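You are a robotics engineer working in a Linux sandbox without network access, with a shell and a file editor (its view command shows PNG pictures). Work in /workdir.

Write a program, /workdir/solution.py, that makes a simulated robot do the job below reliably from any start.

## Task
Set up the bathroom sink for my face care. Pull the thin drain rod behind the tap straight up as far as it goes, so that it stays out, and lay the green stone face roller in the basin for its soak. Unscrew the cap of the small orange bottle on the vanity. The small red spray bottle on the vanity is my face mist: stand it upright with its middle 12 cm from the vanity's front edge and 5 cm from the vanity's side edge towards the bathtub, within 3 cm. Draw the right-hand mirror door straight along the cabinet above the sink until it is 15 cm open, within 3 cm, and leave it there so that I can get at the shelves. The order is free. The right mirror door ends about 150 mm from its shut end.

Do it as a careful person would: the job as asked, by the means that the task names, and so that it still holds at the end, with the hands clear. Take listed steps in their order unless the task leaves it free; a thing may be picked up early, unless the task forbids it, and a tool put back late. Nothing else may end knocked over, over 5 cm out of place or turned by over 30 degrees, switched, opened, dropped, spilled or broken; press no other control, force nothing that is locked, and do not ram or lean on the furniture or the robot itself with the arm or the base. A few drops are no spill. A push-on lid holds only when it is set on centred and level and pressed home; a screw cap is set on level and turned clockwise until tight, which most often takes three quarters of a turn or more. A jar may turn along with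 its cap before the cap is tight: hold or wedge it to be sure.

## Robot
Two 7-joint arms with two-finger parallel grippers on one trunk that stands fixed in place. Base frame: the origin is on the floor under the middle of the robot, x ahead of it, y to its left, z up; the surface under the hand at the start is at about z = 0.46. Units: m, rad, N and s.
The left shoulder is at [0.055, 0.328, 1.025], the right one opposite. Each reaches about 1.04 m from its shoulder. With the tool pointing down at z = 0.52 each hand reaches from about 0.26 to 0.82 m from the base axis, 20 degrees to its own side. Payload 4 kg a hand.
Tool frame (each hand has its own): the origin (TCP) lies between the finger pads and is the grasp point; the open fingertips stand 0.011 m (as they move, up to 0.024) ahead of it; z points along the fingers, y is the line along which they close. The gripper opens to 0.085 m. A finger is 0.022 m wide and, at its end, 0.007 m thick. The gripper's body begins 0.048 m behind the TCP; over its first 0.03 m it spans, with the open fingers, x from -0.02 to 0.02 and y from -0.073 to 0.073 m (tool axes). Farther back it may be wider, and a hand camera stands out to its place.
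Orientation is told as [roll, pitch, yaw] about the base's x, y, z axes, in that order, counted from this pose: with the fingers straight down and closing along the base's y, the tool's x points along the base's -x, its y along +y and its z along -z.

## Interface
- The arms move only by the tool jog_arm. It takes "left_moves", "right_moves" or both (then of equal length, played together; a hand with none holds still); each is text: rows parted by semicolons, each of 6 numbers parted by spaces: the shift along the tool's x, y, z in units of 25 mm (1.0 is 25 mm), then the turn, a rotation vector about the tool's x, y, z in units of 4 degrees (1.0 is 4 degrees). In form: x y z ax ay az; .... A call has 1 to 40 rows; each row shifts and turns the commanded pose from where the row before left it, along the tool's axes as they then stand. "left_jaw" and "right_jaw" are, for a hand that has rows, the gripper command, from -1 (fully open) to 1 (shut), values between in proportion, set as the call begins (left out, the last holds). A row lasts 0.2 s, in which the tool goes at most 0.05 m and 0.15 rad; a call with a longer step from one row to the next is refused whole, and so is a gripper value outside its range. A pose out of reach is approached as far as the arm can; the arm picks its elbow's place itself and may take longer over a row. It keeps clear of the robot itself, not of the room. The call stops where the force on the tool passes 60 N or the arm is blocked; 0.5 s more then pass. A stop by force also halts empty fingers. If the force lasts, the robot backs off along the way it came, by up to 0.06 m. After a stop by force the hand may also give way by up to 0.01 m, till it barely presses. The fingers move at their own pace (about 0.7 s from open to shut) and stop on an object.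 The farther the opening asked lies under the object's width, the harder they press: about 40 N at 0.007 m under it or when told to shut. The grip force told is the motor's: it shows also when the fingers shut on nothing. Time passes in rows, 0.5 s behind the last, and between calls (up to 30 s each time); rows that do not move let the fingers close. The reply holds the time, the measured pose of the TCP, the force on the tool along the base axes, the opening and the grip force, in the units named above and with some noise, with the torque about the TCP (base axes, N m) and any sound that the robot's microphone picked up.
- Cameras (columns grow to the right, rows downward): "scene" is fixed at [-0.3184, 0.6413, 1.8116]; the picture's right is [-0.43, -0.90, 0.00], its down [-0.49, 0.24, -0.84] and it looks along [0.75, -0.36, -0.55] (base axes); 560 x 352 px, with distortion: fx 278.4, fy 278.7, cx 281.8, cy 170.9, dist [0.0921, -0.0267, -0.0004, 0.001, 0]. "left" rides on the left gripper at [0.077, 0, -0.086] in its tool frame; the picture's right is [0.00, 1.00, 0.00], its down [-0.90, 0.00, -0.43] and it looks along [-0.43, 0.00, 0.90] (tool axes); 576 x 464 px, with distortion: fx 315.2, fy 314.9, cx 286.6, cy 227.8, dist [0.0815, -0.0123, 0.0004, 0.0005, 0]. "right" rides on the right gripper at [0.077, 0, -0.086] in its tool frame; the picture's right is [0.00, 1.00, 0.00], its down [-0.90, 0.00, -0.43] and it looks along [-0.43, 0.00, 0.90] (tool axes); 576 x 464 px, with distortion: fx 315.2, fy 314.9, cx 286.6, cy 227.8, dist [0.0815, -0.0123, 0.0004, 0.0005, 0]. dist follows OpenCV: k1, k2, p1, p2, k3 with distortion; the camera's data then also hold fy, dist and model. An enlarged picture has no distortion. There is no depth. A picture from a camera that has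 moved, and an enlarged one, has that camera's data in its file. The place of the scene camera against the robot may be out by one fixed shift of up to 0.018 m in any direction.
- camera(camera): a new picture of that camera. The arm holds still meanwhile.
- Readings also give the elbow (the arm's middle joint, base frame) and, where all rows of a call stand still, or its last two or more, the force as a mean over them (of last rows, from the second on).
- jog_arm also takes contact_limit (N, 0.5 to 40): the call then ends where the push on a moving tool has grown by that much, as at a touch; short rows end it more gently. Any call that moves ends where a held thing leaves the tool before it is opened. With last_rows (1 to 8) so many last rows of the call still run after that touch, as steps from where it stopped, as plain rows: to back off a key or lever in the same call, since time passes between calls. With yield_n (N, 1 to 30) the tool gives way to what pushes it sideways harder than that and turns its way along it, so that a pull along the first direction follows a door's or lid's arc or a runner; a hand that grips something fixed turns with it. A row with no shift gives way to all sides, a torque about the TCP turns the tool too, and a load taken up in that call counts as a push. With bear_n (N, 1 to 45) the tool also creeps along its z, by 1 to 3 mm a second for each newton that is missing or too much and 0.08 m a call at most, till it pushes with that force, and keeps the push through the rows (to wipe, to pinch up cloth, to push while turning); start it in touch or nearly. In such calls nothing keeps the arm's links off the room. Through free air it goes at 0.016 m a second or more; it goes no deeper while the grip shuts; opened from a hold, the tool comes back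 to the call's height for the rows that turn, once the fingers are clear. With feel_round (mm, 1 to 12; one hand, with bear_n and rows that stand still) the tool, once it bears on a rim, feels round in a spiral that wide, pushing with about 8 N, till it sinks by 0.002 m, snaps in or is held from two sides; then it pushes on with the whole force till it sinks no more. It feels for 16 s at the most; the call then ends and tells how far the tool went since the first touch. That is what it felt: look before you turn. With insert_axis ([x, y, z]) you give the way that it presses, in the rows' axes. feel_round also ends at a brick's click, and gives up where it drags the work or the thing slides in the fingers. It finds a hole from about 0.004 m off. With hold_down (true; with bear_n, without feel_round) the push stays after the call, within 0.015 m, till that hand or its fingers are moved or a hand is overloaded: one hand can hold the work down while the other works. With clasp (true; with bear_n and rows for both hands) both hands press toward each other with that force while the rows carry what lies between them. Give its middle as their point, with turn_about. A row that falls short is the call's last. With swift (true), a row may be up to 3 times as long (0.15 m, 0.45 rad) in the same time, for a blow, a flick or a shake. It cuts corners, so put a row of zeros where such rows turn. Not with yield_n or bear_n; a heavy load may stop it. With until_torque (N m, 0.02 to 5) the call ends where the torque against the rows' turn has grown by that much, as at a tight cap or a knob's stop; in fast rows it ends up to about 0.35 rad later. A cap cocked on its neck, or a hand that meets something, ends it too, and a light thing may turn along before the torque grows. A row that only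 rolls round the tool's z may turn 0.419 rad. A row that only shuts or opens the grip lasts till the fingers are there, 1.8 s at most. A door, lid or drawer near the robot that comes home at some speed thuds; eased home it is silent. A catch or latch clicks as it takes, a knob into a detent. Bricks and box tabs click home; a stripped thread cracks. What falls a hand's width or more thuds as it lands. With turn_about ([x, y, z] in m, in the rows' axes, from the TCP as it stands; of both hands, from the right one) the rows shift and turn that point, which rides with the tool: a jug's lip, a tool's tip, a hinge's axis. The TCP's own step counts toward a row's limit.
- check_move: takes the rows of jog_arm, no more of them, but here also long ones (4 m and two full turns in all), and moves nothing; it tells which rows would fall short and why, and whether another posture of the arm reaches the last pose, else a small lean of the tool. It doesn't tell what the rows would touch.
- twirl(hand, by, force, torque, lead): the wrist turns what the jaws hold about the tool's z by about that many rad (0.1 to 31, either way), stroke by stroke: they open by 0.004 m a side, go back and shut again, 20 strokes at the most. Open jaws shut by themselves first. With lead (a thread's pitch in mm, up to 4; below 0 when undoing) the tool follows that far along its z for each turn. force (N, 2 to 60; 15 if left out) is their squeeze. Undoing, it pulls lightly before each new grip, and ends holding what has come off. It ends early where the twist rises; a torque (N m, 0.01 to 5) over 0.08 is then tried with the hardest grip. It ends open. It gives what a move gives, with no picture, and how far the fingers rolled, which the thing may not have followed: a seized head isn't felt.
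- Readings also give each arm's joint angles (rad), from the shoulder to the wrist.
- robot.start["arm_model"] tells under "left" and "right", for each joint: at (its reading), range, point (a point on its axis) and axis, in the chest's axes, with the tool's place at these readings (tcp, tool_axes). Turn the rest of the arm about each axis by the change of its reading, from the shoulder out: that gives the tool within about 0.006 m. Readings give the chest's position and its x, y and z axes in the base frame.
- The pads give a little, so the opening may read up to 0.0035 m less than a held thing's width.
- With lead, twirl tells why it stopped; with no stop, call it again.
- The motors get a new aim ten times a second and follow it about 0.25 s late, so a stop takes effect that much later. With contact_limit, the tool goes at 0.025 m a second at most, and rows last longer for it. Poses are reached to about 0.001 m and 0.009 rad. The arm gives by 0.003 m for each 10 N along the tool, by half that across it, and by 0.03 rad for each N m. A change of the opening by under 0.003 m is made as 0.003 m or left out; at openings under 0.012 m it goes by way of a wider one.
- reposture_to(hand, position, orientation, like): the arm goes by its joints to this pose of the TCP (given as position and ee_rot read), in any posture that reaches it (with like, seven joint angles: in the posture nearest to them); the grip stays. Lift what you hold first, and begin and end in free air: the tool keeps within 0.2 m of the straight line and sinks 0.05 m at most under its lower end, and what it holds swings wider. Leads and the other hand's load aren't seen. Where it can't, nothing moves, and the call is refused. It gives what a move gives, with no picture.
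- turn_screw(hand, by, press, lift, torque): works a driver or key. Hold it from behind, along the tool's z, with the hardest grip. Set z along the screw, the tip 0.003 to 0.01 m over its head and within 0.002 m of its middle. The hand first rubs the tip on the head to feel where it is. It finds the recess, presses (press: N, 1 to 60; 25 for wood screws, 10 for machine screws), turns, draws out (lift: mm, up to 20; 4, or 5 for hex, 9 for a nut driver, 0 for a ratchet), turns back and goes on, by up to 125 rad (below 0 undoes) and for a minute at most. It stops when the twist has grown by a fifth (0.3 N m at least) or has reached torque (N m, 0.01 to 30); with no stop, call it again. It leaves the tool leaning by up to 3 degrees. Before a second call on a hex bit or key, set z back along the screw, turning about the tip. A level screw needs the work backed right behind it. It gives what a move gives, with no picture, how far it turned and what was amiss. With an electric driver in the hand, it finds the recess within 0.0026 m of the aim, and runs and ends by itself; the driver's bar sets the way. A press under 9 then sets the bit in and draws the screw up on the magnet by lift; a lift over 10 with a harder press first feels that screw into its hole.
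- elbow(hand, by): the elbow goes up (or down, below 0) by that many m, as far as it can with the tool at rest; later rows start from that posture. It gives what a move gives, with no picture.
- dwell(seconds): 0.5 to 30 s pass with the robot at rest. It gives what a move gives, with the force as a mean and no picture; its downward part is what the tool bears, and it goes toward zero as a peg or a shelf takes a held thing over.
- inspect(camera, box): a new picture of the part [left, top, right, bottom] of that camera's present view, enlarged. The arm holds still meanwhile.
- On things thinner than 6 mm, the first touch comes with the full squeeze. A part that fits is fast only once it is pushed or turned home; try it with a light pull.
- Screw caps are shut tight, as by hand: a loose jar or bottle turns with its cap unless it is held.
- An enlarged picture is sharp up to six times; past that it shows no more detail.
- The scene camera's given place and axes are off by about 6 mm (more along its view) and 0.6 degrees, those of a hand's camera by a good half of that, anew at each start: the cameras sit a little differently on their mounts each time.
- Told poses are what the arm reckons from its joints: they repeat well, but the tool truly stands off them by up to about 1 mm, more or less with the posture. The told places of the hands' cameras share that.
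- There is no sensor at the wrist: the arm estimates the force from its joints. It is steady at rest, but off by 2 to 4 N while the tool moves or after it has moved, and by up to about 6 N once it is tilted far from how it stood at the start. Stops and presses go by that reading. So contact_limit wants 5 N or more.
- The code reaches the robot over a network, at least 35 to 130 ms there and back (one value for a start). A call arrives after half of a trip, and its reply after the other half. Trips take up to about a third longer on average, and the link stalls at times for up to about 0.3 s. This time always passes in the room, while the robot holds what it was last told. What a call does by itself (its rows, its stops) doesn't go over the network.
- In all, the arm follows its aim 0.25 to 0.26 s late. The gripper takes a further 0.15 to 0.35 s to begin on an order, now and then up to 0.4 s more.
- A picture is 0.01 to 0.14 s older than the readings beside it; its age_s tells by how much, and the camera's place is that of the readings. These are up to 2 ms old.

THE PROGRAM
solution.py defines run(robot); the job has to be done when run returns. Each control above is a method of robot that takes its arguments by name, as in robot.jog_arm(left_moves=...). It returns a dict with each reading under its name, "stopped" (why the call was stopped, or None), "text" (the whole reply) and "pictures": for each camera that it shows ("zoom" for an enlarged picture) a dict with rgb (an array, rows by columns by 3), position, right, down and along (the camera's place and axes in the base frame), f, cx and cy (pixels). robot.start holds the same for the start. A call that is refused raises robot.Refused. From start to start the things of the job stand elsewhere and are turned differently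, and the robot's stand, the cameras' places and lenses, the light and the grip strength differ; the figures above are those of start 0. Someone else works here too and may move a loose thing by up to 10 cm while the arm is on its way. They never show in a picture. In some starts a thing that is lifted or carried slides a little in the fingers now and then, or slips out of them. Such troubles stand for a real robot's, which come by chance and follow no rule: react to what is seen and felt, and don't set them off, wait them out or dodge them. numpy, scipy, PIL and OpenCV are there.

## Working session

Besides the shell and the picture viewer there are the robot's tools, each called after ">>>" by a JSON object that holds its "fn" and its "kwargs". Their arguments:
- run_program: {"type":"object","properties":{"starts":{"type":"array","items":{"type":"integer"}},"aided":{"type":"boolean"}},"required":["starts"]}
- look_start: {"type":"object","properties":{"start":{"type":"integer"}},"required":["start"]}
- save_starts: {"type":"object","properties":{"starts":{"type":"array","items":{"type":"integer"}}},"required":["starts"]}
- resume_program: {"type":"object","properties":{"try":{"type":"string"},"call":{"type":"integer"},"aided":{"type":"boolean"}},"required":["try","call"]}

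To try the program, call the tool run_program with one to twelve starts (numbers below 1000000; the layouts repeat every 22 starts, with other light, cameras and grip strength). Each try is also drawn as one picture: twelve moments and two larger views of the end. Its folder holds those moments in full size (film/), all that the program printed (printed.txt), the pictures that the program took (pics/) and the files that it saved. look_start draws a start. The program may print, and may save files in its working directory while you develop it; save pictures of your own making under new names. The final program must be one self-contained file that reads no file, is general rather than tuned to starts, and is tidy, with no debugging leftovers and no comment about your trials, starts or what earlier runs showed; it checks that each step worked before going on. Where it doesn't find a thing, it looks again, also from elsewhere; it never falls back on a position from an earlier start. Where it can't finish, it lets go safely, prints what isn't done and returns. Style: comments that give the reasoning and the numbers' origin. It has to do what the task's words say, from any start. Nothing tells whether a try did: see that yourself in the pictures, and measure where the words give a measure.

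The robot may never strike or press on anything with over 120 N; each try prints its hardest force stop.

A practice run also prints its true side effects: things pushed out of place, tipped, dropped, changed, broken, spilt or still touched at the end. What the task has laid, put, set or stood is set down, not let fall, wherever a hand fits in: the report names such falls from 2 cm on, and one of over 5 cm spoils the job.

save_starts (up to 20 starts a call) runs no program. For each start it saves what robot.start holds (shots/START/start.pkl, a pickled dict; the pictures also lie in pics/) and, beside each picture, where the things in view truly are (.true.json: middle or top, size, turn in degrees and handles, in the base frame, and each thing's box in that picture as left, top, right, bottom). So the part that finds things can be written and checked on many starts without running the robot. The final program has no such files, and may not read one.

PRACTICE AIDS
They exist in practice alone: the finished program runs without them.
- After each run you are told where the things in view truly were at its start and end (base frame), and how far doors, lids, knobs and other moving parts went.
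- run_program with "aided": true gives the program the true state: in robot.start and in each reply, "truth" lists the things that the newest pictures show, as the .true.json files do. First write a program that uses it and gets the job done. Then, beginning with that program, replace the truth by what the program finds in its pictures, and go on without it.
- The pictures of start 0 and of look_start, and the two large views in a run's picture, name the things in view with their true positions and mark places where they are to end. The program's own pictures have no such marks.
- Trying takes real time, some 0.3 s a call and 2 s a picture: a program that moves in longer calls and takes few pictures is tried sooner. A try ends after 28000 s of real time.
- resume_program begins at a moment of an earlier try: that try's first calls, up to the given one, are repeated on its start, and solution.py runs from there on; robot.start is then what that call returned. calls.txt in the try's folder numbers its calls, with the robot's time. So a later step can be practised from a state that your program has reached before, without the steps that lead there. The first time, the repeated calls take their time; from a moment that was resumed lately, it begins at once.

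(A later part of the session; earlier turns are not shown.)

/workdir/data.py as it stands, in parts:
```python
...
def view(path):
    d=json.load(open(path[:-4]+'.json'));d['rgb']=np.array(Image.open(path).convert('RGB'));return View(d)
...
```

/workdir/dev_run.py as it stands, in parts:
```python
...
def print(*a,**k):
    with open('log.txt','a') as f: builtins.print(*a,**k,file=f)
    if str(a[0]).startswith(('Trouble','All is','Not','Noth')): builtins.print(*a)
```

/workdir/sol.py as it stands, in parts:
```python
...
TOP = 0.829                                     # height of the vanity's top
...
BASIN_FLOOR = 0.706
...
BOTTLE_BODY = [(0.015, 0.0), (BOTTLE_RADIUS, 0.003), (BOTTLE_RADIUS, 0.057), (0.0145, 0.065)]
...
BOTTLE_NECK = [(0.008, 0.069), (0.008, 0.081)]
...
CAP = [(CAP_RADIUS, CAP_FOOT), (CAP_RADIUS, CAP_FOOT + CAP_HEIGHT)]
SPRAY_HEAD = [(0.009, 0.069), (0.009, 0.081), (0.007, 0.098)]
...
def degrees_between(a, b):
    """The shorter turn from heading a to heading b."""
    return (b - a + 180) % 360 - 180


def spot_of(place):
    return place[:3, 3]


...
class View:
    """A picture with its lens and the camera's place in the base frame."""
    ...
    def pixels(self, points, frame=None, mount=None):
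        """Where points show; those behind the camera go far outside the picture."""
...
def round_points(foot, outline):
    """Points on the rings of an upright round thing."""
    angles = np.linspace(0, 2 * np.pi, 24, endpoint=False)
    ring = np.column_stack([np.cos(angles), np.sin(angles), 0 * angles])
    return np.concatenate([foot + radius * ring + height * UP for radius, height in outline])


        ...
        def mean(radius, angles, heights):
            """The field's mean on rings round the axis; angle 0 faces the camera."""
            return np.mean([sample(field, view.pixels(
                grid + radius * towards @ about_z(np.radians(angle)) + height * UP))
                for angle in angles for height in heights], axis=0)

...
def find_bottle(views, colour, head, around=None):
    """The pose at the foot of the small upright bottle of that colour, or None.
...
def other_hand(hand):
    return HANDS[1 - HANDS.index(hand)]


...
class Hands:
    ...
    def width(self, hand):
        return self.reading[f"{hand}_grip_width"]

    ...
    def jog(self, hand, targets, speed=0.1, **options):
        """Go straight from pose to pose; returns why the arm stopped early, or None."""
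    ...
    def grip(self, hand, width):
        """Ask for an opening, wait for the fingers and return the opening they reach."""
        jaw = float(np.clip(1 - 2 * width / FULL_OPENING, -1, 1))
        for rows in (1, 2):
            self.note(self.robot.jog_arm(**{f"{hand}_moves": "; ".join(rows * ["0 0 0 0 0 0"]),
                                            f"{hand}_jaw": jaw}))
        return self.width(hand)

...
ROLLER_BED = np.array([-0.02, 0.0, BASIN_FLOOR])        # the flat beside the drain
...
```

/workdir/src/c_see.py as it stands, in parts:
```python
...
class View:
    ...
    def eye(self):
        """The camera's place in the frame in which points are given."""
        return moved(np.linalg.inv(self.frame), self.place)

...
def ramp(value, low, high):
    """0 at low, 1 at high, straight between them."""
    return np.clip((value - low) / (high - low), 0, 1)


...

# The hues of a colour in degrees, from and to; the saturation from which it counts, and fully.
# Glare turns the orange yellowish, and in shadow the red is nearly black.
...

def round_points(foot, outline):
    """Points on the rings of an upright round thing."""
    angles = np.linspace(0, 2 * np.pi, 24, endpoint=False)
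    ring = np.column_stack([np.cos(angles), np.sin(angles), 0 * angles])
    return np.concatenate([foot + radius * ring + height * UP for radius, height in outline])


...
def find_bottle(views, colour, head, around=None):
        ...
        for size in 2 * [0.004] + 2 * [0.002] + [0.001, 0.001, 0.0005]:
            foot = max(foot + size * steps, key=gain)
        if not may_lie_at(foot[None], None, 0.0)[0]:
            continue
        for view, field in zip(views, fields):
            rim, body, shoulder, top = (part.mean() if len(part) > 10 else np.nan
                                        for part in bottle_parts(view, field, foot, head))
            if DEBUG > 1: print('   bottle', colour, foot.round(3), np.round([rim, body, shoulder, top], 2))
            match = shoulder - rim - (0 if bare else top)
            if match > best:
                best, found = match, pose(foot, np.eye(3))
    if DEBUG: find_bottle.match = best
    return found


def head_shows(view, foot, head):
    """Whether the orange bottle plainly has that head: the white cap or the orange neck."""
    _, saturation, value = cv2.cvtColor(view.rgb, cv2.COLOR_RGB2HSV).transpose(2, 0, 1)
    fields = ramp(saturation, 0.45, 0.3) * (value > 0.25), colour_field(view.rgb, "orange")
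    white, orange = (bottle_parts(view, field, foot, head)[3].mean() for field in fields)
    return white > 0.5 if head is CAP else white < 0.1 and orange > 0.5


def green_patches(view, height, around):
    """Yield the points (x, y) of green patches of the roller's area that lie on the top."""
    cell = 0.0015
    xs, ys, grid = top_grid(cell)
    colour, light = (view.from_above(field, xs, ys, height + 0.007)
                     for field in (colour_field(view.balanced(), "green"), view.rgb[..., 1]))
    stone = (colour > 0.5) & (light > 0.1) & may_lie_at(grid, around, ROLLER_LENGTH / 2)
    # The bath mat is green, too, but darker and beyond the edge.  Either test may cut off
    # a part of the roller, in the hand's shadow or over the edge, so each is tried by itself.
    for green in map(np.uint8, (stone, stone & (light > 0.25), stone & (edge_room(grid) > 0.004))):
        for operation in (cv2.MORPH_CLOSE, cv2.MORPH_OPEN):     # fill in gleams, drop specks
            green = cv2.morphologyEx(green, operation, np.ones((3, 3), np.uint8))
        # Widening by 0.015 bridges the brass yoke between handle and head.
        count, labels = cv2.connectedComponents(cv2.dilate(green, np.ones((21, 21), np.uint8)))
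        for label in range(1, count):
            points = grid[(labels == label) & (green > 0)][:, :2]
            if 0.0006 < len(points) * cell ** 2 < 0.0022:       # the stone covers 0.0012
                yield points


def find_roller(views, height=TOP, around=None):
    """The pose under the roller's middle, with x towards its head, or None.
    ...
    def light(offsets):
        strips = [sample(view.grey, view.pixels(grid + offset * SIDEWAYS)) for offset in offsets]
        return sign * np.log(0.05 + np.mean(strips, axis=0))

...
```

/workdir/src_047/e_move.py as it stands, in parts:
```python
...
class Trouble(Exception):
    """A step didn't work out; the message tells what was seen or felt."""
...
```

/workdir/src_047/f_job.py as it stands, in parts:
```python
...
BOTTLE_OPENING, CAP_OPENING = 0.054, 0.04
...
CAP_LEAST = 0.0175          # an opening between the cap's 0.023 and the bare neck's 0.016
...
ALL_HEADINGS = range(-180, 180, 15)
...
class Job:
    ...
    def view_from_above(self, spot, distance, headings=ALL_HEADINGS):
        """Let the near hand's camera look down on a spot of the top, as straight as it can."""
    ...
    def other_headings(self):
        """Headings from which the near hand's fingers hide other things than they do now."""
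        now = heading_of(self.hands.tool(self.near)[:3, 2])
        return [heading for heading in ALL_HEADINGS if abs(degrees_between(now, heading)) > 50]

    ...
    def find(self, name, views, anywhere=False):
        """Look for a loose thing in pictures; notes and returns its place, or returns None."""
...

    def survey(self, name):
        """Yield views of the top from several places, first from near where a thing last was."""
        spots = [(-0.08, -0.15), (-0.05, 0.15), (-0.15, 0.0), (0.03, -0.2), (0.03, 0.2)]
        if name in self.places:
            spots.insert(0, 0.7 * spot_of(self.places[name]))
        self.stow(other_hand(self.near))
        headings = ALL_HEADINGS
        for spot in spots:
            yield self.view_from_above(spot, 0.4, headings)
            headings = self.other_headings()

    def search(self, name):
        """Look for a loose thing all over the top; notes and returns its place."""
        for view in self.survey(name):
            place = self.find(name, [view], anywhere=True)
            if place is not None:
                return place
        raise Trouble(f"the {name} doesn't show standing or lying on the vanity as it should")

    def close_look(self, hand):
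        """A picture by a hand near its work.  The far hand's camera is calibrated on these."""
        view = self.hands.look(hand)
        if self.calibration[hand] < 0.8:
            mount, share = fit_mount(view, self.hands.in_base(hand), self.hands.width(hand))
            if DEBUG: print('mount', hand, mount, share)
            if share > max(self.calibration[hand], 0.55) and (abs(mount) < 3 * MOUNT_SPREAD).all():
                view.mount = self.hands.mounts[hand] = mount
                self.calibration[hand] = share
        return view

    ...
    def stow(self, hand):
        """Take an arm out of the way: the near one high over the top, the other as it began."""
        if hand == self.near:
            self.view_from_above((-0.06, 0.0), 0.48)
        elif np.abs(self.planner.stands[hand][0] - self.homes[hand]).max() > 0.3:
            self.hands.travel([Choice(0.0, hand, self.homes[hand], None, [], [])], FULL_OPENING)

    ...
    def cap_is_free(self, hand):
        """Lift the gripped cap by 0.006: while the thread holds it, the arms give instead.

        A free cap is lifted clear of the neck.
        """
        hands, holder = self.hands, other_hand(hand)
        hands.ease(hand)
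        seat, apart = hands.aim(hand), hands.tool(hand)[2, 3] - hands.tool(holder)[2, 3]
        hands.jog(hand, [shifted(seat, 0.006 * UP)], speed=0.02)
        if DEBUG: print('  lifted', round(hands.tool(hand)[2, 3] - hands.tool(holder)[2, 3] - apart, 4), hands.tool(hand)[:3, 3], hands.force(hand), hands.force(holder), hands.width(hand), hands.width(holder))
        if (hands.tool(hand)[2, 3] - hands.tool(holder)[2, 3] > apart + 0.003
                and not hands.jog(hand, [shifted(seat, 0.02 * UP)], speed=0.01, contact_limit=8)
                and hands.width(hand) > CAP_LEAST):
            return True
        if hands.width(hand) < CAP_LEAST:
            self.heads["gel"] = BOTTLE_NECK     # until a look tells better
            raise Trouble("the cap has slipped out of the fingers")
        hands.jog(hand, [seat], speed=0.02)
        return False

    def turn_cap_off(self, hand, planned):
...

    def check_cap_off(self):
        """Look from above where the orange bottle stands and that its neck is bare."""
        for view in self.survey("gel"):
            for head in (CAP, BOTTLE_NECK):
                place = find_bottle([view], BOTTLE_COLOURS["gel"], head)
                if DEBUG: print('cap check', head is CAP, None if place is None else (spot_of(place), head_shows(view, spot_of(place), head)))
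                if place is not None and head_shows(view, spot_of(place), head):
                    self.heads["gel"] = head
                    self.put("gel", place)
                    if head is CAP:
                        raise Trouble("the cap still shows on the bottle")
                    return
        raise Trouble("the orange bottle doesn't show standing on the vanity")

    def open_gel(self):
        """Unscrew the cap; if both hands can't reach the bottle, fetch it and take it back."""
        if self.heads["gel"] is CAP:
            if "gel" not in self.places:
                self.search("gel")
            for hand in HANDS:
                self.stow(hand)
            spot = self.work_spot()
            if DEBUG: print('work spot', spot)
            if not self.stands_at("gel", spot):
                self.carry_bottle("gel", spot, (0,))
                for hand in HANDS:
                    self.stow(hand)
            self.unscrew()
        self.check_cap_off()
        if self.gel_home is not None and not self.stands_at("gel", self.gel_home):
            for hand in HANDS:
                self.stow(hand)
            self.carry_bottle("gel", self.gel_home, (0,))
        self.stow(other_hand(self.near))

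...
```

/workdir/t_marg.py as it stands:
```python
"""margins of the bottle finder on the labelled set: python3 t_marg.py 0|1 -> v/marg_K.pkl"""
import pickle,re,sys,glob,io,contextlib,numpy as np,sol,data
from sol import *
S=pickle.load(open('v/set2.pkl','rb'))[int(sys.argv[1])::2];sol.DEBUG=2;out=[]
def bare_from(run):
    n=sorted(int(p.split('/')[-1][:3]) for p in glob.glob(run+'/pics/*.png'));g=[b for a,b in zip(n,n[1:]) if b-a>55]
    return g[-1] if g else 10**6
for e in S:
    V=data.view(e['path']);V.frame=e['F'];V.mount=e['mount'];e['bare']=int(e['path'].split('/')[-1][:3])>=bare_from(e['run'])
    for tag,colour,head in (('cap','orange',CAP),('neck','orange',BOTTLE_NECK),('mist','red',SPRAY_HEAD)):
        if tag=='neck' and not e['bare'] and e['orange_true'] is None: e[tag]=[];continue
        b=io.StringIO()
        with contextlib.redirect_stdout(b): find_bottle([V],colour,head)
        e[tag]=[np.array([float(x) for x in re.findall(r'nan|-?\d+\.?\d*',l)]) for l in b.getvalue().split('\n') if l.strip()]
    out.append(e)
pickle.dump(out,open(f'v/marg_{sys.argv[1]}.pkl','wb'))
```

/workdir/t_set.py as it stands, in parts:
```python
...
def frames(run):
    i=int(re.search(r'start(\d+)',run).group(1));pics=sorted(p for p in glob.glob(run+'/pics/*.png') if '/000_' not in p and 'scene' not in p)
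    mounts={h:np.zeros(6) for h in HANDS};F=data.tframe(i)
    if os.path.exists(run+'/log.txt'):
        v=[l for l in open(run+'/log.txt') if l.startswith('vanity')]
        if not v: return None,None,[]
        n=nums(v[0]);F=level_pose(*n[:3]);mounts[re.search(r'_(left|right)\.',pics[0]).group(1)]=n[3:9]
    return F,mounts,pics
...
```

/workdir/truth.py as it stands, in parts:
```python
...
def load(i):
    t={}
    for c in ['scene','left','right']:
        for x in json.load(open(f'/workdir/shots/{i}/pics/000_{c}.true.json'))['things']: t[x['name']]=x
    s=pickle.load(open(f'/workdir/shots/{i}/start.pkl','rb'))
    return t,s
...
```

```bash
cd /workdir; cat > t_marg2.py <<'E'
import pickle,numpy as np,sol,data
from sol import *
from PIL import Image
np.set_printoptions(precision=2,suppress=True,linewidth=200)
S=pickle.load(open('v/marg_0.pkl','rb'))+pickle.load(open('v/marg_1.pkl','rb'))
def crop(e,foot,text):
    V=data.view(e['path']);V.frame=e['F'];V.mount=e['mount'];q=V.pixels(round_points(foot,BOTTLE_BODY));px=V.pixels(round_points(foot,BOTTLE_BODY+CAP));c=px.mean(0).clip(0,[575,463]).astype(int)
    h=int(min(max(25,np.ptp(px,axis=0).max()*0.8),200));im=np.array(Image.open(e['path']).convert('RGB'))
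    cv2.polylines(im,[cv2.convexHull(q.astype(np.int32))],True,(0,0,255),1)
    im=cv2.copyMakeBorder(im,h,h,h,h,0)[c[1]:c[1]+2*h,c[0]:c[0]+2*h];im=cv2.resize(im,(140,140),interpolation=cv2.INTER_CUBIC)
    cv2.putText(im,e['path'].split('start')[1].replace('/pics/',' ')[:-9].rstrip('_')+' '+text,(2,12),0,0.4,(0,255,0));return im
rows=[]
for tag,colour in (('cap','orange'),('neck','orange'),('mist','red')):
    T,Fa=[],[]
    for e in S:
        if colour=='orange' and e['bare']!=(tag=='neck'): continue
        best=None
        for c in e[tag]:
            foot,(rim,body,sh,top)=c[:3],c[3:];m=sh-rim-(0 if tag=='neck' else top)
            d=min([np.linalg.norm(foot-s) for s in e[colour+'_spots']])
            if not np.isfinite(m): continue
            if d<0.01 and (best is None or m>best[0]): best=(m,e,foot)
            if d>0.04: Fa.append((m,e,foot))
        if best: T.append(best)
    T.sort(key=lambda x:x[0]);Fa.sort(key=lambda x:-x[0])
    print(tag,'true',len(T),np.percentile([t[0] for t in T],[0,1,2,5,10,50]),'false',len(Fa),np.array([f[0] for f in Fa[:14]]))
    for L in (T[:10],Fa[:10]):
        ims=[crop(e,f,'%.2f'%m) for m,e,f in L];ims+=[np.zeros((140,140,3),np.uint8)]*(10-len(ims));rows.append(np.hstack(ims))
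Image.fromarray(np.vstack(rows)).save('v/m.png')
for bare in (False,True):
    tops=[]
    for e in S:
        if e['bare']!=bare: continue
        c=[c for c in e['cap'] if min(np.linalg.norm(c[:3]-s) for s in e['orange_spots'])<0.02 and np.isfinite(c[3:]).all()]
        if c: c=max(c,key=lambda c:c[5]-c[3]);tops.append(c[6])
    print('bare',bare,len(tops),'top share',np.percentile(tops,[0,1,5,25,50,75,95,99,100]))
E
python3 t_marg2.py
```

```text
cap true 616 [-0.53  0.    0.07  0.16  0.35  0.85] false 598 [0.71 0.64 0.61 0.59 0.57 0.57 0.55 0.51 0.51 0.49 0.49 0.48 0.47 0.46]
neck true 125 [0.23 0.33 0.55 0.65 0.77 0.88] false 64 [0.75 0.7  0.55 0.54 0.39 0.35 0.35 0.34 0.33 0.32 0.31 0.3  0.26 0.26]
mist true 504 [0.35 0.49 0.56 0.64 0.68 0.83] false 158 [0.77 0.76 0.73 0.64 0.61 0.58 0.56 0.51 0.5  0.47 0.47 0.45 0.41 0.41]
bare False 628 top share [0.   0.   0.   0.01 0.02 0.06 0.55 0.71 0.78]
bare True 125 top share [0.01 0.02 0.12 0.24 0.41 0.53 0.67 0.78 0.78]
```

View /workdir/v/m.png

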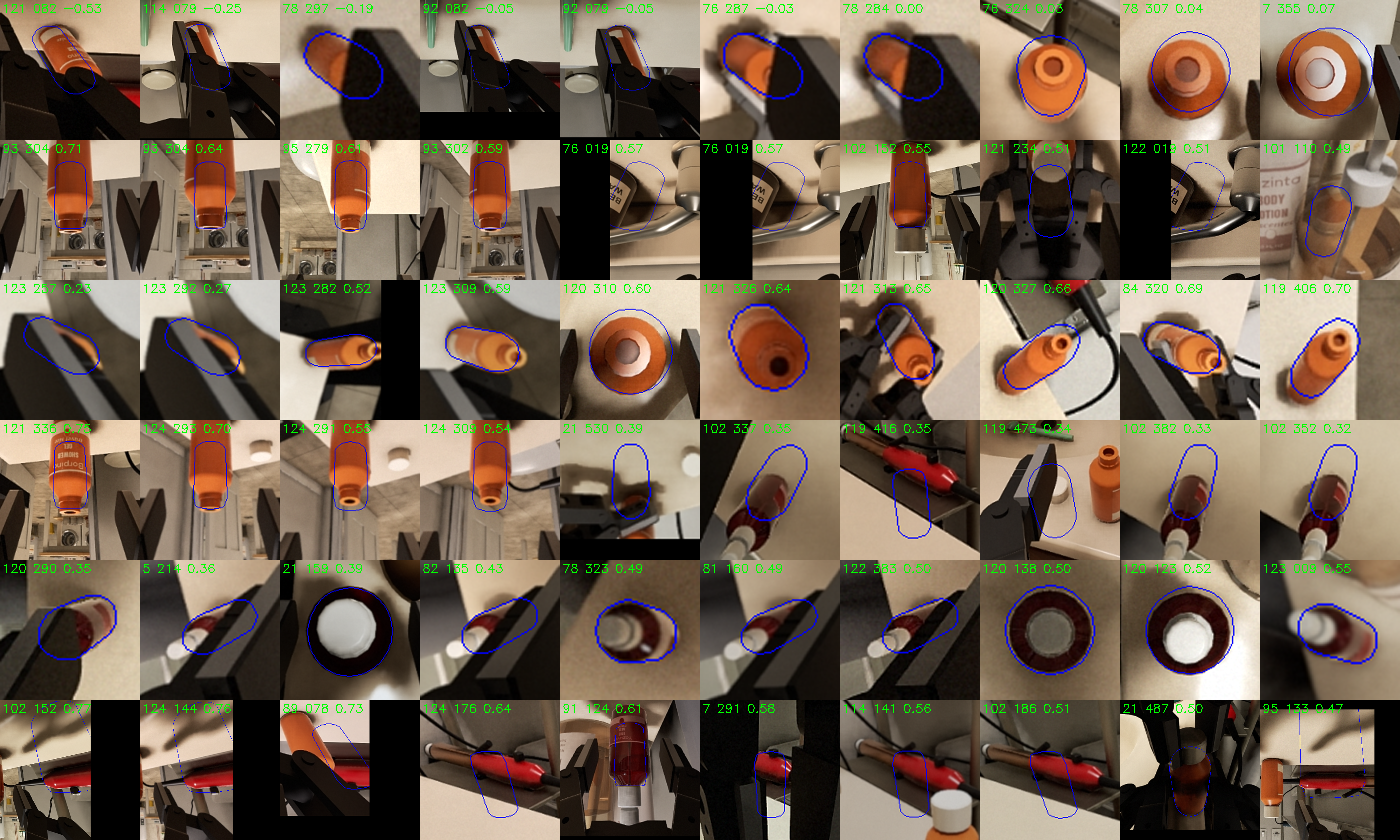

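```bash
cd /workdir; python3 - <<'E'
p='src/c_see.py';s=open(p).read()
old=s[s.index('# The hues of a colour in degrees'):s.index('def round_points')]
new='''# The hues of a colour in degrees, from and to; the saturation from which it counts, and fully;
# the brightness from which it counts.  Glare turns the orange yellowish, and in shadow the
# clear red bottle is nearly black.
COLOURS = {"orange": (15, 30, 0.42, 0.62, 0.07), "red": (-9, 12, 0.3, 0.55, 0.02),
           "green": (96, 188, 0.07, 0.17, 0.06)}


def colour_field(rgb, colour):
    """How much each pixel has a thing's colour (0 to 1), whatever the light."""
    hue, saturation, value = cv2.cvtColor(rgb, cv2.COLOR_RGB2HSV).transpose(2, 0, 1)
    low, high, pale, full, dark = COLOURS[colour]
    off = np.abs(degrees_between((low + high) / 2, hue)) - (high - low) / 2
    return ramp(off, 4, 0) * ramp(saturation, pale, full) * ramp(value, dark, 2.5 * dark)


'''
s=s.replace(old,new)
old=s[s.index('def head_shows'):s.index('def green_patches')]
s=s.replace(old,'')
s=s.replace('''            match = shoulder - rim - (0 if bare else top)
''','''            # Where the bottle was last seen, less is needed to tell that it is still there.
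            unmoved = around is not None and np.linalg.norm(foot - around) < 0.01
            match = shoulder - rim - (0 if bare else top) + 0.2 * unmoved
''')
open(p,'w').write(s)

p='src/f_job.py';s=open(p).read()
old=s[s.index('    def check_cap_off'):s.index('    def open_gel')]
s=s.replace(old,'')
s=s.replace('''        self.check_cap_off()
''','''        self.search("gel")
''')
old=s[s.index('    def survey'):s.index('    def close_look')]
new='''    def search(self, name):
        """Look for a loose thing from several places, first where it last was; returns its place."""
        spots = [(-0.08, -0.15), (-0.05, 0.15), (-0.15, 0.0), (0.03, -0.2), (0.03, 0.2)]
        if name in self.places:
            spots.insert(0, 0.7 * spot_of(self.places[name]))
        self.stow(other_hand(self.near))
        headings = ALL_HEADINGS
        for spot in spots:
            view = self.view_from_above(spot, 0.4, headings)
            for anywhere in (False, True):
                place = self.find(name, [view], anywhere)
                if place is not None:
                    return place
            headings = self.other_headings()
        raise Trouble(f"the {name} doesn't show standing or lying on the vanity as it should")

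'''
s=s.replace(old,new)
open(p,'w').write(s)
E
cat src/e_move.py
```

```text
# ---------------------------------------------------------------- moving ----

ZERO_TURN = np.diag([-1.0, 1.0, -1.0])      # the tool's axes where ee_rot reads zero
ROW_SHIFT, ROW_TURN = 0.025, np.radians(4)  # the units of jog_arm's rows


def told_angles(tool):
    """Roll, pitch and yaw as ee_rot reads them; sound at a pitch of 90 degrees, too."""
    turn = tool[:3, :3] @ ZERO_TURN
    yaw = np.arctan2(turn[1, 0], turn[0, 0])
    rest = about_z(-yaw) @ turn
    return np.array([np.arctan2(-rest[1, 2], rest[1, 1]), np.arctan2(-rest[2, 0], rest[0, 0]), yaw])


class Trouble(Exception):
    """A step didn't work out; the message tells what was seen or felt."""


class Hands:
    """Moves the arms to poses in the vanity's frame and keeps the last readings."""

    def __init__(self, robot):
        self.robot = robot
        self.planner = Planner(robot.start)
        self.mounts = {hand: np.zeros(6) for hand in HANDS}
        self.aims = {}      # commanded poses, base frame: the rows count from these
        self.note(robot.start)
        for hand in HANDS:
            self.resync(hand)

    def note(self, reply):
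        self.reading = reply
        for hand in HANDS:
            self.planner.stands[hand] = (np.array(reply[f"{hand}_joint angles"]), self.width(hand))
        return reply["stopped"]

    def width(self, hand):
        return self.reading[f"{hand}_grip_width"]

    def force(self, hand):
        return np.array(self.reading[f"{hand}_force"]) @ self.planner.frame[:3, :3]

    def in_base(self, hand):
        turn = Rotation.from_euler("xyz", self.reading[f"{hand}_ee_rot"]).as_matrix()
        return pose(self.reading[f"{hand}_position"], turn @ ZERO_TURN)

    def tool(self, hand):
        """The tool's measured pose."""
        return np.linalg.inv(self.planner.frame) @ self.in_base(hand)

    def aim(self, hand):
        """The tool's commanded pose."""
        return np.linalg.inv(self.planner.frame) @ self.aims[hand]

    def resync(self, hand):
        self.aims[hand] = self.in_base(hand)

    def look(self, hand):
        """A new picture of a hand's camera."""
        reply = self.robot.camera(camera=hand)
        if DEBUG: self.last_truth = reply.get("truth") or []
        view = View(reply["pictures"][hand])
        view.frame, view.mount = self.planner.frame, self.mounts[hand]
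        return view

    def jog(self, hand, targets, speed=0.1, **options):
        """Go straight from pose to pose; returns why the arm stopped early, or None."""
        rows, last = [], self.aims[hand]
        for target in targets:
            # A row lasts 0.2 s and may turn by 0.15.
            for step in straight_way(last, self.planner.frame @ target, speed * 0.2, 0.12):
                shift, turn = gap_between(last, step)
                row = np.r_[shift @ last[:3, :3] / ROW_SHIFT, turn @ last[:3, :3] / ROW_TURN]
                rows.append(" ".join(f"{value:.4f}" for value in row))
                last = step
        for k in range(0, len(rows), 40):
            stopped = self.note(self.robot.jog_arm(
                **{f"{hand}_moves": "; ".join(rows[k:k + 40])}, **options))
            if stopped:
                self.resync(hand)
                return stopped
        self.aims[hand] = last
        return None

    def line(self, hand, *targets, speed=0.1, **options):
        """Like jog, for ways on which nothing should stop the hand."""
        stopped = self.jog(hand, targets, speed, **options)
        miss = np.linalg.norm(self.tool(hand)[:3, 3] - targets[-1][:3, 3])
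        if stopped or miss > 0.008:
            self.resync(hand)
            raise Trouble(f"the {hand} hand ended {miss * 1000:.0f} mm off its aim ({stopped})")

    def grip(self, hand, width):
        """Ask for an opening, wait for the fingers and return the opening they reach."""
        jaw = float(np.clip(1 - 2 * width / FULL_OPENING, -1, 1))
        for rows in (1, 2):
            self.note(self.robot.jog_arm(**{f"{hand}_moves": "; ".join(rows * ["0 0 0 0 0 0"]),
                                            f"{hand}_jaw": jaw}))
        return self.width(hand)

    def take(self, hand, thickness, what):
        """Shut the fingers on something.  The pads give and so may it, by 0.006 together."""
        width = self.grip(hand, 0.0)
        if DEBUG: print('take', what, hand, width, self.force(hand), self.tool(hand)[:3, 2], self.tool(hand)[:3, 0])
        if not max(thickness - 0.006, thickness * 0.6) < width < thickness + 0.004:
            raise Trouble(f"the fingers shut to {width * 1000:.0f} mm, which isn't the {what}")

    def ease(self, hand):
        """Take the arm's spring off what the hand presses or pulls on, and count anew from there.

        The arm gives by 0.001 a newton at most; lag beyond that is the joints' friction.
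        """
        aim, most = self.aim(hand), 0.001 * self.force(hand)
        lag = np.clip(spot_of(self.tool(hand)) - spot_of(aim), most.clip(max=0), most.clip(min=0))
        self.jog(hand, [shifted(aim, lag)], speed=0.05)
        self.aims[hand][:3, 3] = spot_of(self.in_base(hand))

    def raise_elbow(self, hand):
        """Bring an elbow that leans far up to where reposture_to can work from."""
        if self.planner.arms[hand].elbow_lean(self.planner.stands[hand][0]) > 0.6:
            with suppress(self.robot.Refused):
                self.note(self.robot.elbow(hand=hand, by=0.15))
            self.resync(hand)
            if DEBUG: print('elbow', hand, self.planner.stands[hand][0], self.planner.arms[hand].elbow_lean(self.planner.stands[hand][0]))

    def reposture(self, hand, goal):
        """Go straight in joint space; returns whether the arm kept to that way."""
        start = self.planner.stands[hand][0]
        way = np.linspace(start, goal, 61)
        tools = self.planner.frame @ self.planner.arms[hand].forward(way)[0]
        places, done, longest = tools[:, :3, 3], 0, 1.3
        while done < 60:
            # In pieces, since reposture_to keeps the tool near the straight line.
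            end = next(end for end in range(60, done, -1)
                       if np.abs(way[end] - way[done]).max() < longest and np.abs(
                           np.linspace(places[done], places[end], end + 1 - done)
                           - places[done:end + 1]).max() < 0.035)
            try:
                stopped = self.note(self.robot.reposture_to(
                    hand=hand, position=places[end].tolist(),
                    orientation=told_angles(tools[end]).tolist(), like=way[end].tolist()))
            except self.robot.Refused:
                if DEBUG: import sys; print('   REFUSED', hand, way[done], way[end], sys.exc_info()[1])
                longest = np.abs(way[end] - way[done]).max() / 2
                if longest > 0.15:
                    continue
                # On so short a piece the tool's straight line is as good as the joints'.
                longest = 1.3
                stopped = self.jog(hand, [np.linalg.inv(self.planner.frame) @ tools[end]])
            if stopped:
                self.resync(hand)
                raise Trouble(f"the {hand} arm was stopped on its way ({stopped})")
            if DEBUG and np.abs(self.planner.stands[hand][0] - way[end]).max() > 0.2: print('   REPOSTURE', hand, 'from', way[done], 'like', way[end], 'got', self.planner.stands[hand][0])
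            self.aims[hand], done = tools[end], end
            if np.abs(self.planner.stands[hand][0] - way[end]).max() > 0.3:
                return False
        return True

    def travel(self, choices, width):
        """Go to the first pose of the best choice that can be reached, and return that choice."""
        planner = self.planner
        for choice in islice(cycle(cheapest_first(choices)[:4]), 8):
            hand = choice.hand
            way = planner.find_way(hand, choice.first, max(width, self.width(hand)))
            # The arm ends only near the posture asked for, so the script is tried once more.
            if (way is not None and all(self.reposture(hand, posture) for posture in way)
                    and planner.rank_from_here(hand, [(choice.script[1:], 0.0)], choice.legs, 0.0)):
                if abs(width - self.width(hand)) > 0.003:
                    self.grip(hand, width)
                return choice
            if DEBUG: print('   TRAVEL again', way is None)
        raise Trouble("no clear way leads there" if choices else "no clear posture reaches it")

    def settle(self, hand, target):
        """Go to a pose through free air, and on by what friction leaves the tool short of it."""
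        self.line(hand, target, speed=0.05)
        for _ in range(2):
            miss = spot_of(target) - spot_of(self.tool(hand))
            if np.linalg.norm(miss) > 0.001:
                self.jog(hand, [shifted(self.aim(hand), miss)], speed=0.05)

    def lower(self, hand, target):
        """Go down slowly until something bears the hand; returns whether it did.

        The stop takes effect 0.25 s late, which at 0.01 m/s adds some 8 N.
        """
        return self.jog(hand, [target], speed=0.01, contact_limit=5) is not None
```

```bash
cd /workdir; python3 - <<'E'
p='src/f_job.py';s=open(p).read()
old='''        if hands.width(hand) < CAP_LEAST:
            self.heads["gel"] = BOTTLE_NECK     # until a look tells better
            raise Trouble("the cap has slipped out of the fingers")
        hands.jog(hand, [seat], speed=0.02)
        return False
'''
new='''        slipped = hands.width(hand) < CAP_LEAST
        if slipped:
            hands.grip(hand, CAP_OPENING)
        hands.jog(hand, [seat], speed=0.02)
        # A new grip tells whether a cap that has left the fingers is still on the neck.
        if slipped and hands.grip(hand, 0.0) < CAP_LEAST:
            self.heads["gel"] = BOTTLE_NECK
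            raise Trouble("the cap has come off and slipped out of the fingers")
        return False
'''
assert old in s
s=s.replace(old,new)
s=s.replace('"""Look for a loose thing from several places, first where it last was; returns its place."""','"""Look for a loose thing from several places, first where it last was."""')
open(p,'w').write(s)
E
sh build.sh
sed -i 's/g=\[b for a,b in zip(n,n\[1:\]) if b-a>55\]/g=sorted((b-a,b) for a,b in zip(n,n[1:]) if a>100 and b-a>30)/; s/return g\[-1\] if g/return g[-1][1] if g/' t_marg.py
export OMP_NUM_THREADS=1; time (python3 t_marg.py 0 & python3 t_marg.py 1; wait); python3 t_marg2.py
```

```text
cap true 511 [-0.27  0.16  0.38  0.65  0.74  0.88] false 244 [0.53 0.49 0.49 0.47 0.45 0.45 0.45 0.44 0.43 0.42 0.41 0.4  0.4  0.39]
neck true 239 [0.06 0.29 0.49 0.63 0.72 0.88] false 74 [0.78 0.75 0.75 0.74 0.7  0.68 0.68 0.67 0.55 0.55 0.54 0.35 0.34 0.32]
mist true 504 [0.35 0.49 0.57 0.64 0.68 0.83] false 158 [0.78 0.76 0.73 0.61 0.57 0.5  0.49 0.47 0.46 0.46 0.41 0.4  0.4  0.38]
bare False 504 top share [0.   0.   0.   0.01 0.02 0.03 0.07 0.17 0.53]
bare True 249 top share [0.   0.   0.01 0.21 0.39 0.53 0.71 0.78 0.79]
real	3m19.568s
user	6m3.612s
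sys	0m25.828s
```

View /workdir/v/m.png

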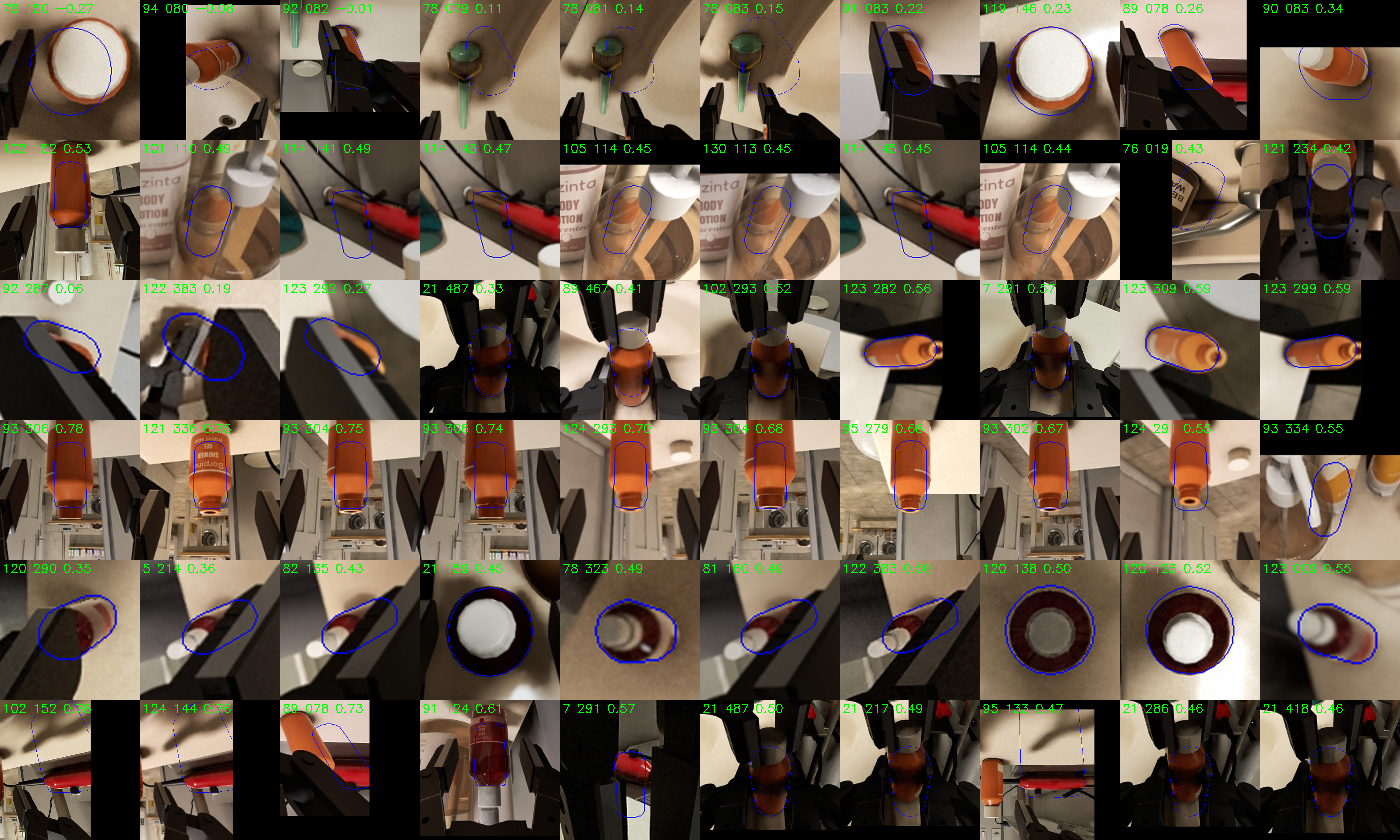

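```bash
cd /workdir; cat > t_aug.py <<'E'
import pickle,re,sys,json,numpy as np,sol,data
from sol import *
from PIL import Image
S=pickle.load(open('v/marg_0.pkl','rb'))+pickle.load(open('v/marg_1.pkl','rb'))
rng=np.random.default_rng(0);cases=[]
for e in S:
    for tag,colour,head in (('neck' if e['bare'] else 'cap','orange',BOTTLE_NECK if e['bare'] else CAP),('mist','red',SPRAY_HEAD)):
        c=[(c[5]-c[3]-(0 if tag=='neck' else c[6]),c[:3]) for c in e[tag] if np.isfinite(c[[3,5,6]]).all() and min(np.linalg.norm(c[:3]-s) for s in e[colour+'_spots'])<0.01]
        if c and max(x[0] for x in c)>0.6: cases.append((e,colour,head,max(c,key=lambda x:x[0])[1]))
cases=[cases[k] for k in rng.permutation(len(cases))[:160]]
AUG={'0':[('bright warm',1.3,(1.05,1,.9)),('bright cold',1.3,(.92,1,1.1)),('green',1,(.96,1.05,.96))],'1':[('dark warm',.65,(1.05,1,.9)),('dark cold',.65,(.92,1,1.1)),('magenta',1,(1.03,.95,1.03))]}[sys.argv[1]]
for name,g,cast in AUG:
    r={'orange':[],'red':[]}
    for e,colour,head,foot in cases:
        d=json.load(open(e['path'][:-4]+'.json'));d['rgb']=np.clip(np.array(Image.open(e['path']).convert('RGB'))*g*np.array(cast),0,255);V=View(d);V.frame=e['F'];V.mount=e['mount']
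        a=find_bottle([V],colour,head,foot+[.003,0,0]);b=find_bottle([V],colour,head)
        r[colour].append([a is not None and np.linalg.norm(spot_of(a)-foot)<0.005,b is not None and np.linalg.norm(spot_of(b)-foot)<0.005,b is not None and np.linalg.norm(spot_of(b)-foot)>0.01])
    print(name,{k:(len(v),np.mean(v,axis=0).round(2).tolist()) for k,v in r.items()},flush=True)
E
export OMP_NUM_THREADS=1; time (python3 t_aug.py 0 & python3 t_aug.py 1; wait); cat t_r3.py
```

```text
bright warm {'orange': (89, [0.91, 0.87, 0.03]), 'red': (71, [1.0, 1.0, 0.0])}
dark warm {'orange': (89, [0.97, 0.96, 0.01]), 'red': (71, [1.0, 1.0, 0.0])}
bright cold {'orange': (89, [0.99, 0.96, 0.01]), 'red': (71, [1.0, 0.99, 0.0])}
dark cold {'orange': (89, [1.0, 0.98, 0.01]), 'red': (71, [1.0, 0.99, 0.0])}
green {'orange': (89, [0.98, 0.96, 0.01]), 'red': (71, [1.0, 0.92, 0.0])}
magenta {'orange': (89, [0.98, 0.96, 0.01]), 'red': (71, [1.0, 1.0, 0.0])}
import data,sol,sol_old,numpy as np,glob,truth,re,sys
from sol import *
for run in sorted(glob.glob('runs/0*'))[int(sys.argv[1])::2]:
    try: S=data.shots(run)
    except Exception as e: continue
    i=int(re.search(r'start(\d+)',run).group(1));t,s=truth.load(i%22);TF=data.tframe(i)
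    tr=moved(np.linalg.inv(TF),t['jade face roller']['centre'])
    row=[]
    for p,V,h,l in S[:26]:
        for H,ref,ar,tag in ((TOP,tr,None,''),(BASIN_FLOOR,ROLLER_BED,ROLLER_BED,'B')):
            if tag and not(np.linalg.norm(V.eye-ROLLER_BED)<0.46 and np.hypot(*V.eye[:2])<.13): continue
            res=[]
            for m in (sol_old,sol):
                r=m.find_roller([V],H,ar)
                res.append('-' if r is None else '%d'%(np.linalg.norm((r[:3,3]-ref)[:2])*1000))
            if res!=['-','-']: row.append(p.split('/')[-1][:3]+tag+':'+'/'.join(res))
    print(run[5:],' '.join(row),flush=True)
real	1m35.867s
user	3m0.154s
sys	0m5.723s
```

```bash
cd /workdir; python3 - <<'E'
p='src/c_see.py';s=open(p).read()
old=s[s.index('# The hues of a colour in degrees'):s.index('def round_points')]
new='''# The hues of a colour in degrees, from and to; the saturation from which it counts, and fully;
# the brightness from which it counts: in shadow the clear red bottle is nearly black.
COLOURS = {"orange": (15, 30, 0.42, 0.62, 0.07), "red": (-9, 12, 0.3, 0.55, 0.02),
           "green": (96, 188, 0.07, 0.17, 0.06)}


def colour_field(rgb, colour):
    """How much each pixel has a thing's colour (0 to 1), whatever the light."""
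    hue, saturation, value = cv2.cvtColor(rgb, cv2.COLOR_RGB2HSV).transpose(2, 0, 1)
    low, high, pale, full, dark = COLOURS[colour]
    high = high + 10 * ramp(value, 0.9, 1.0)        # glare clips the red, so orange turns yellow
    off = np.abs(degrees_between((low + high) / 2, hue)) - (high - low) / 2
    return ramp(off, 4, 0) * ramp(saturation, pale, full) * ramp(value, dark, 2.5 * dark)


'''
open(p,'w').write(s.replace(old,new))
E
sh build.sh
cat > t_r7.py <<'E'
import data,sol,final_047 as old,numpy as np,glob,truth,re,sys,t_set
from sol import *
same=diff=0
for run in sorted(glob.glob('runs/03[789]_start*')+glob.glob('runs/04[57]_start*')):
    F,mounts,pics=t_set.frames(run)
    row=[]
    for p in pics[:16]:
        V=data.view(p);V.frame=F;V.mount=mounts[re.search(r'_(left|right)\.',p).group(1)]
        for H,ar,tag in ((TOP,None,''),(BASIN_FLOOR,ROLLER_BED,'B')):
            if tag and not(np.linalg.norm(V.eye-ROLLER_BED)<0.46 and np.hypot(*V.eye[:2])<.13): continue
            a,b=(m.find_roller([V],H,ar) for m in (old,sol))
            if a is None and b is None: continue
            if a is None or b is None or np.linalg.norm(a[:3,3]-b[:3,3])>0.002: row.append(p[-13:-4]+tag+str([None if x is None else x[:2,3].round(3).tolist() for x in (a,b)]));diff+=1
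            else: same+=1
    if row: print(run[5:],*row,flush=True)
print(same,diff)
E
export OMP_NUM_THREADS=1; time (python3 t_aug.py 0 & python3 t_r7.py; wait)
```

```text
bright warm {'orange': (89, [0.98, 0.92, 0.02]), 'red': (71, [1.0, 1.0, 0.0])}
bright cold {'orange': (89, [1.0, 0.99, 0.01]), 'red': (71, [1.0, 0.99, 0.0])}
green {'orange': (89, [0.98, 0.96, 0.01]), 'red': (71, [1.0, 0.92, 0.0])}
345 0
real	4m39.043s
user	5m38.571s
sys	0m41.083s
```

```bash
cd /workdir; export OMP_NUM_THREADS=1; timeout 500 python3 t_sim.py 9 2>&1 | tail -5; cat sol.py dev_run.py > solution.py; cat dev_run.py
```

```text
9 (1s) knob:l-0/62 knob:l-0/62 (0s) door's:l-0/4 (1s) roller:l-61/90 (1s) mist:l-15/80 (3s) gel:l-105/50 gel:r30/14 cap:l-54/90 gel:l-0/50 (10s) travel 23
DEBUG=True
np.set_printoptions(precision=4,suppress=True,linewidth=200)
import builtins
def print(*a,**k):
    with open('log.txt','a') as f: builtins.print(*a,**k,file=f)
    if str(a[0]).startswith(('Trouble','All is','Not','Noth')): builtins.print(*a)
```

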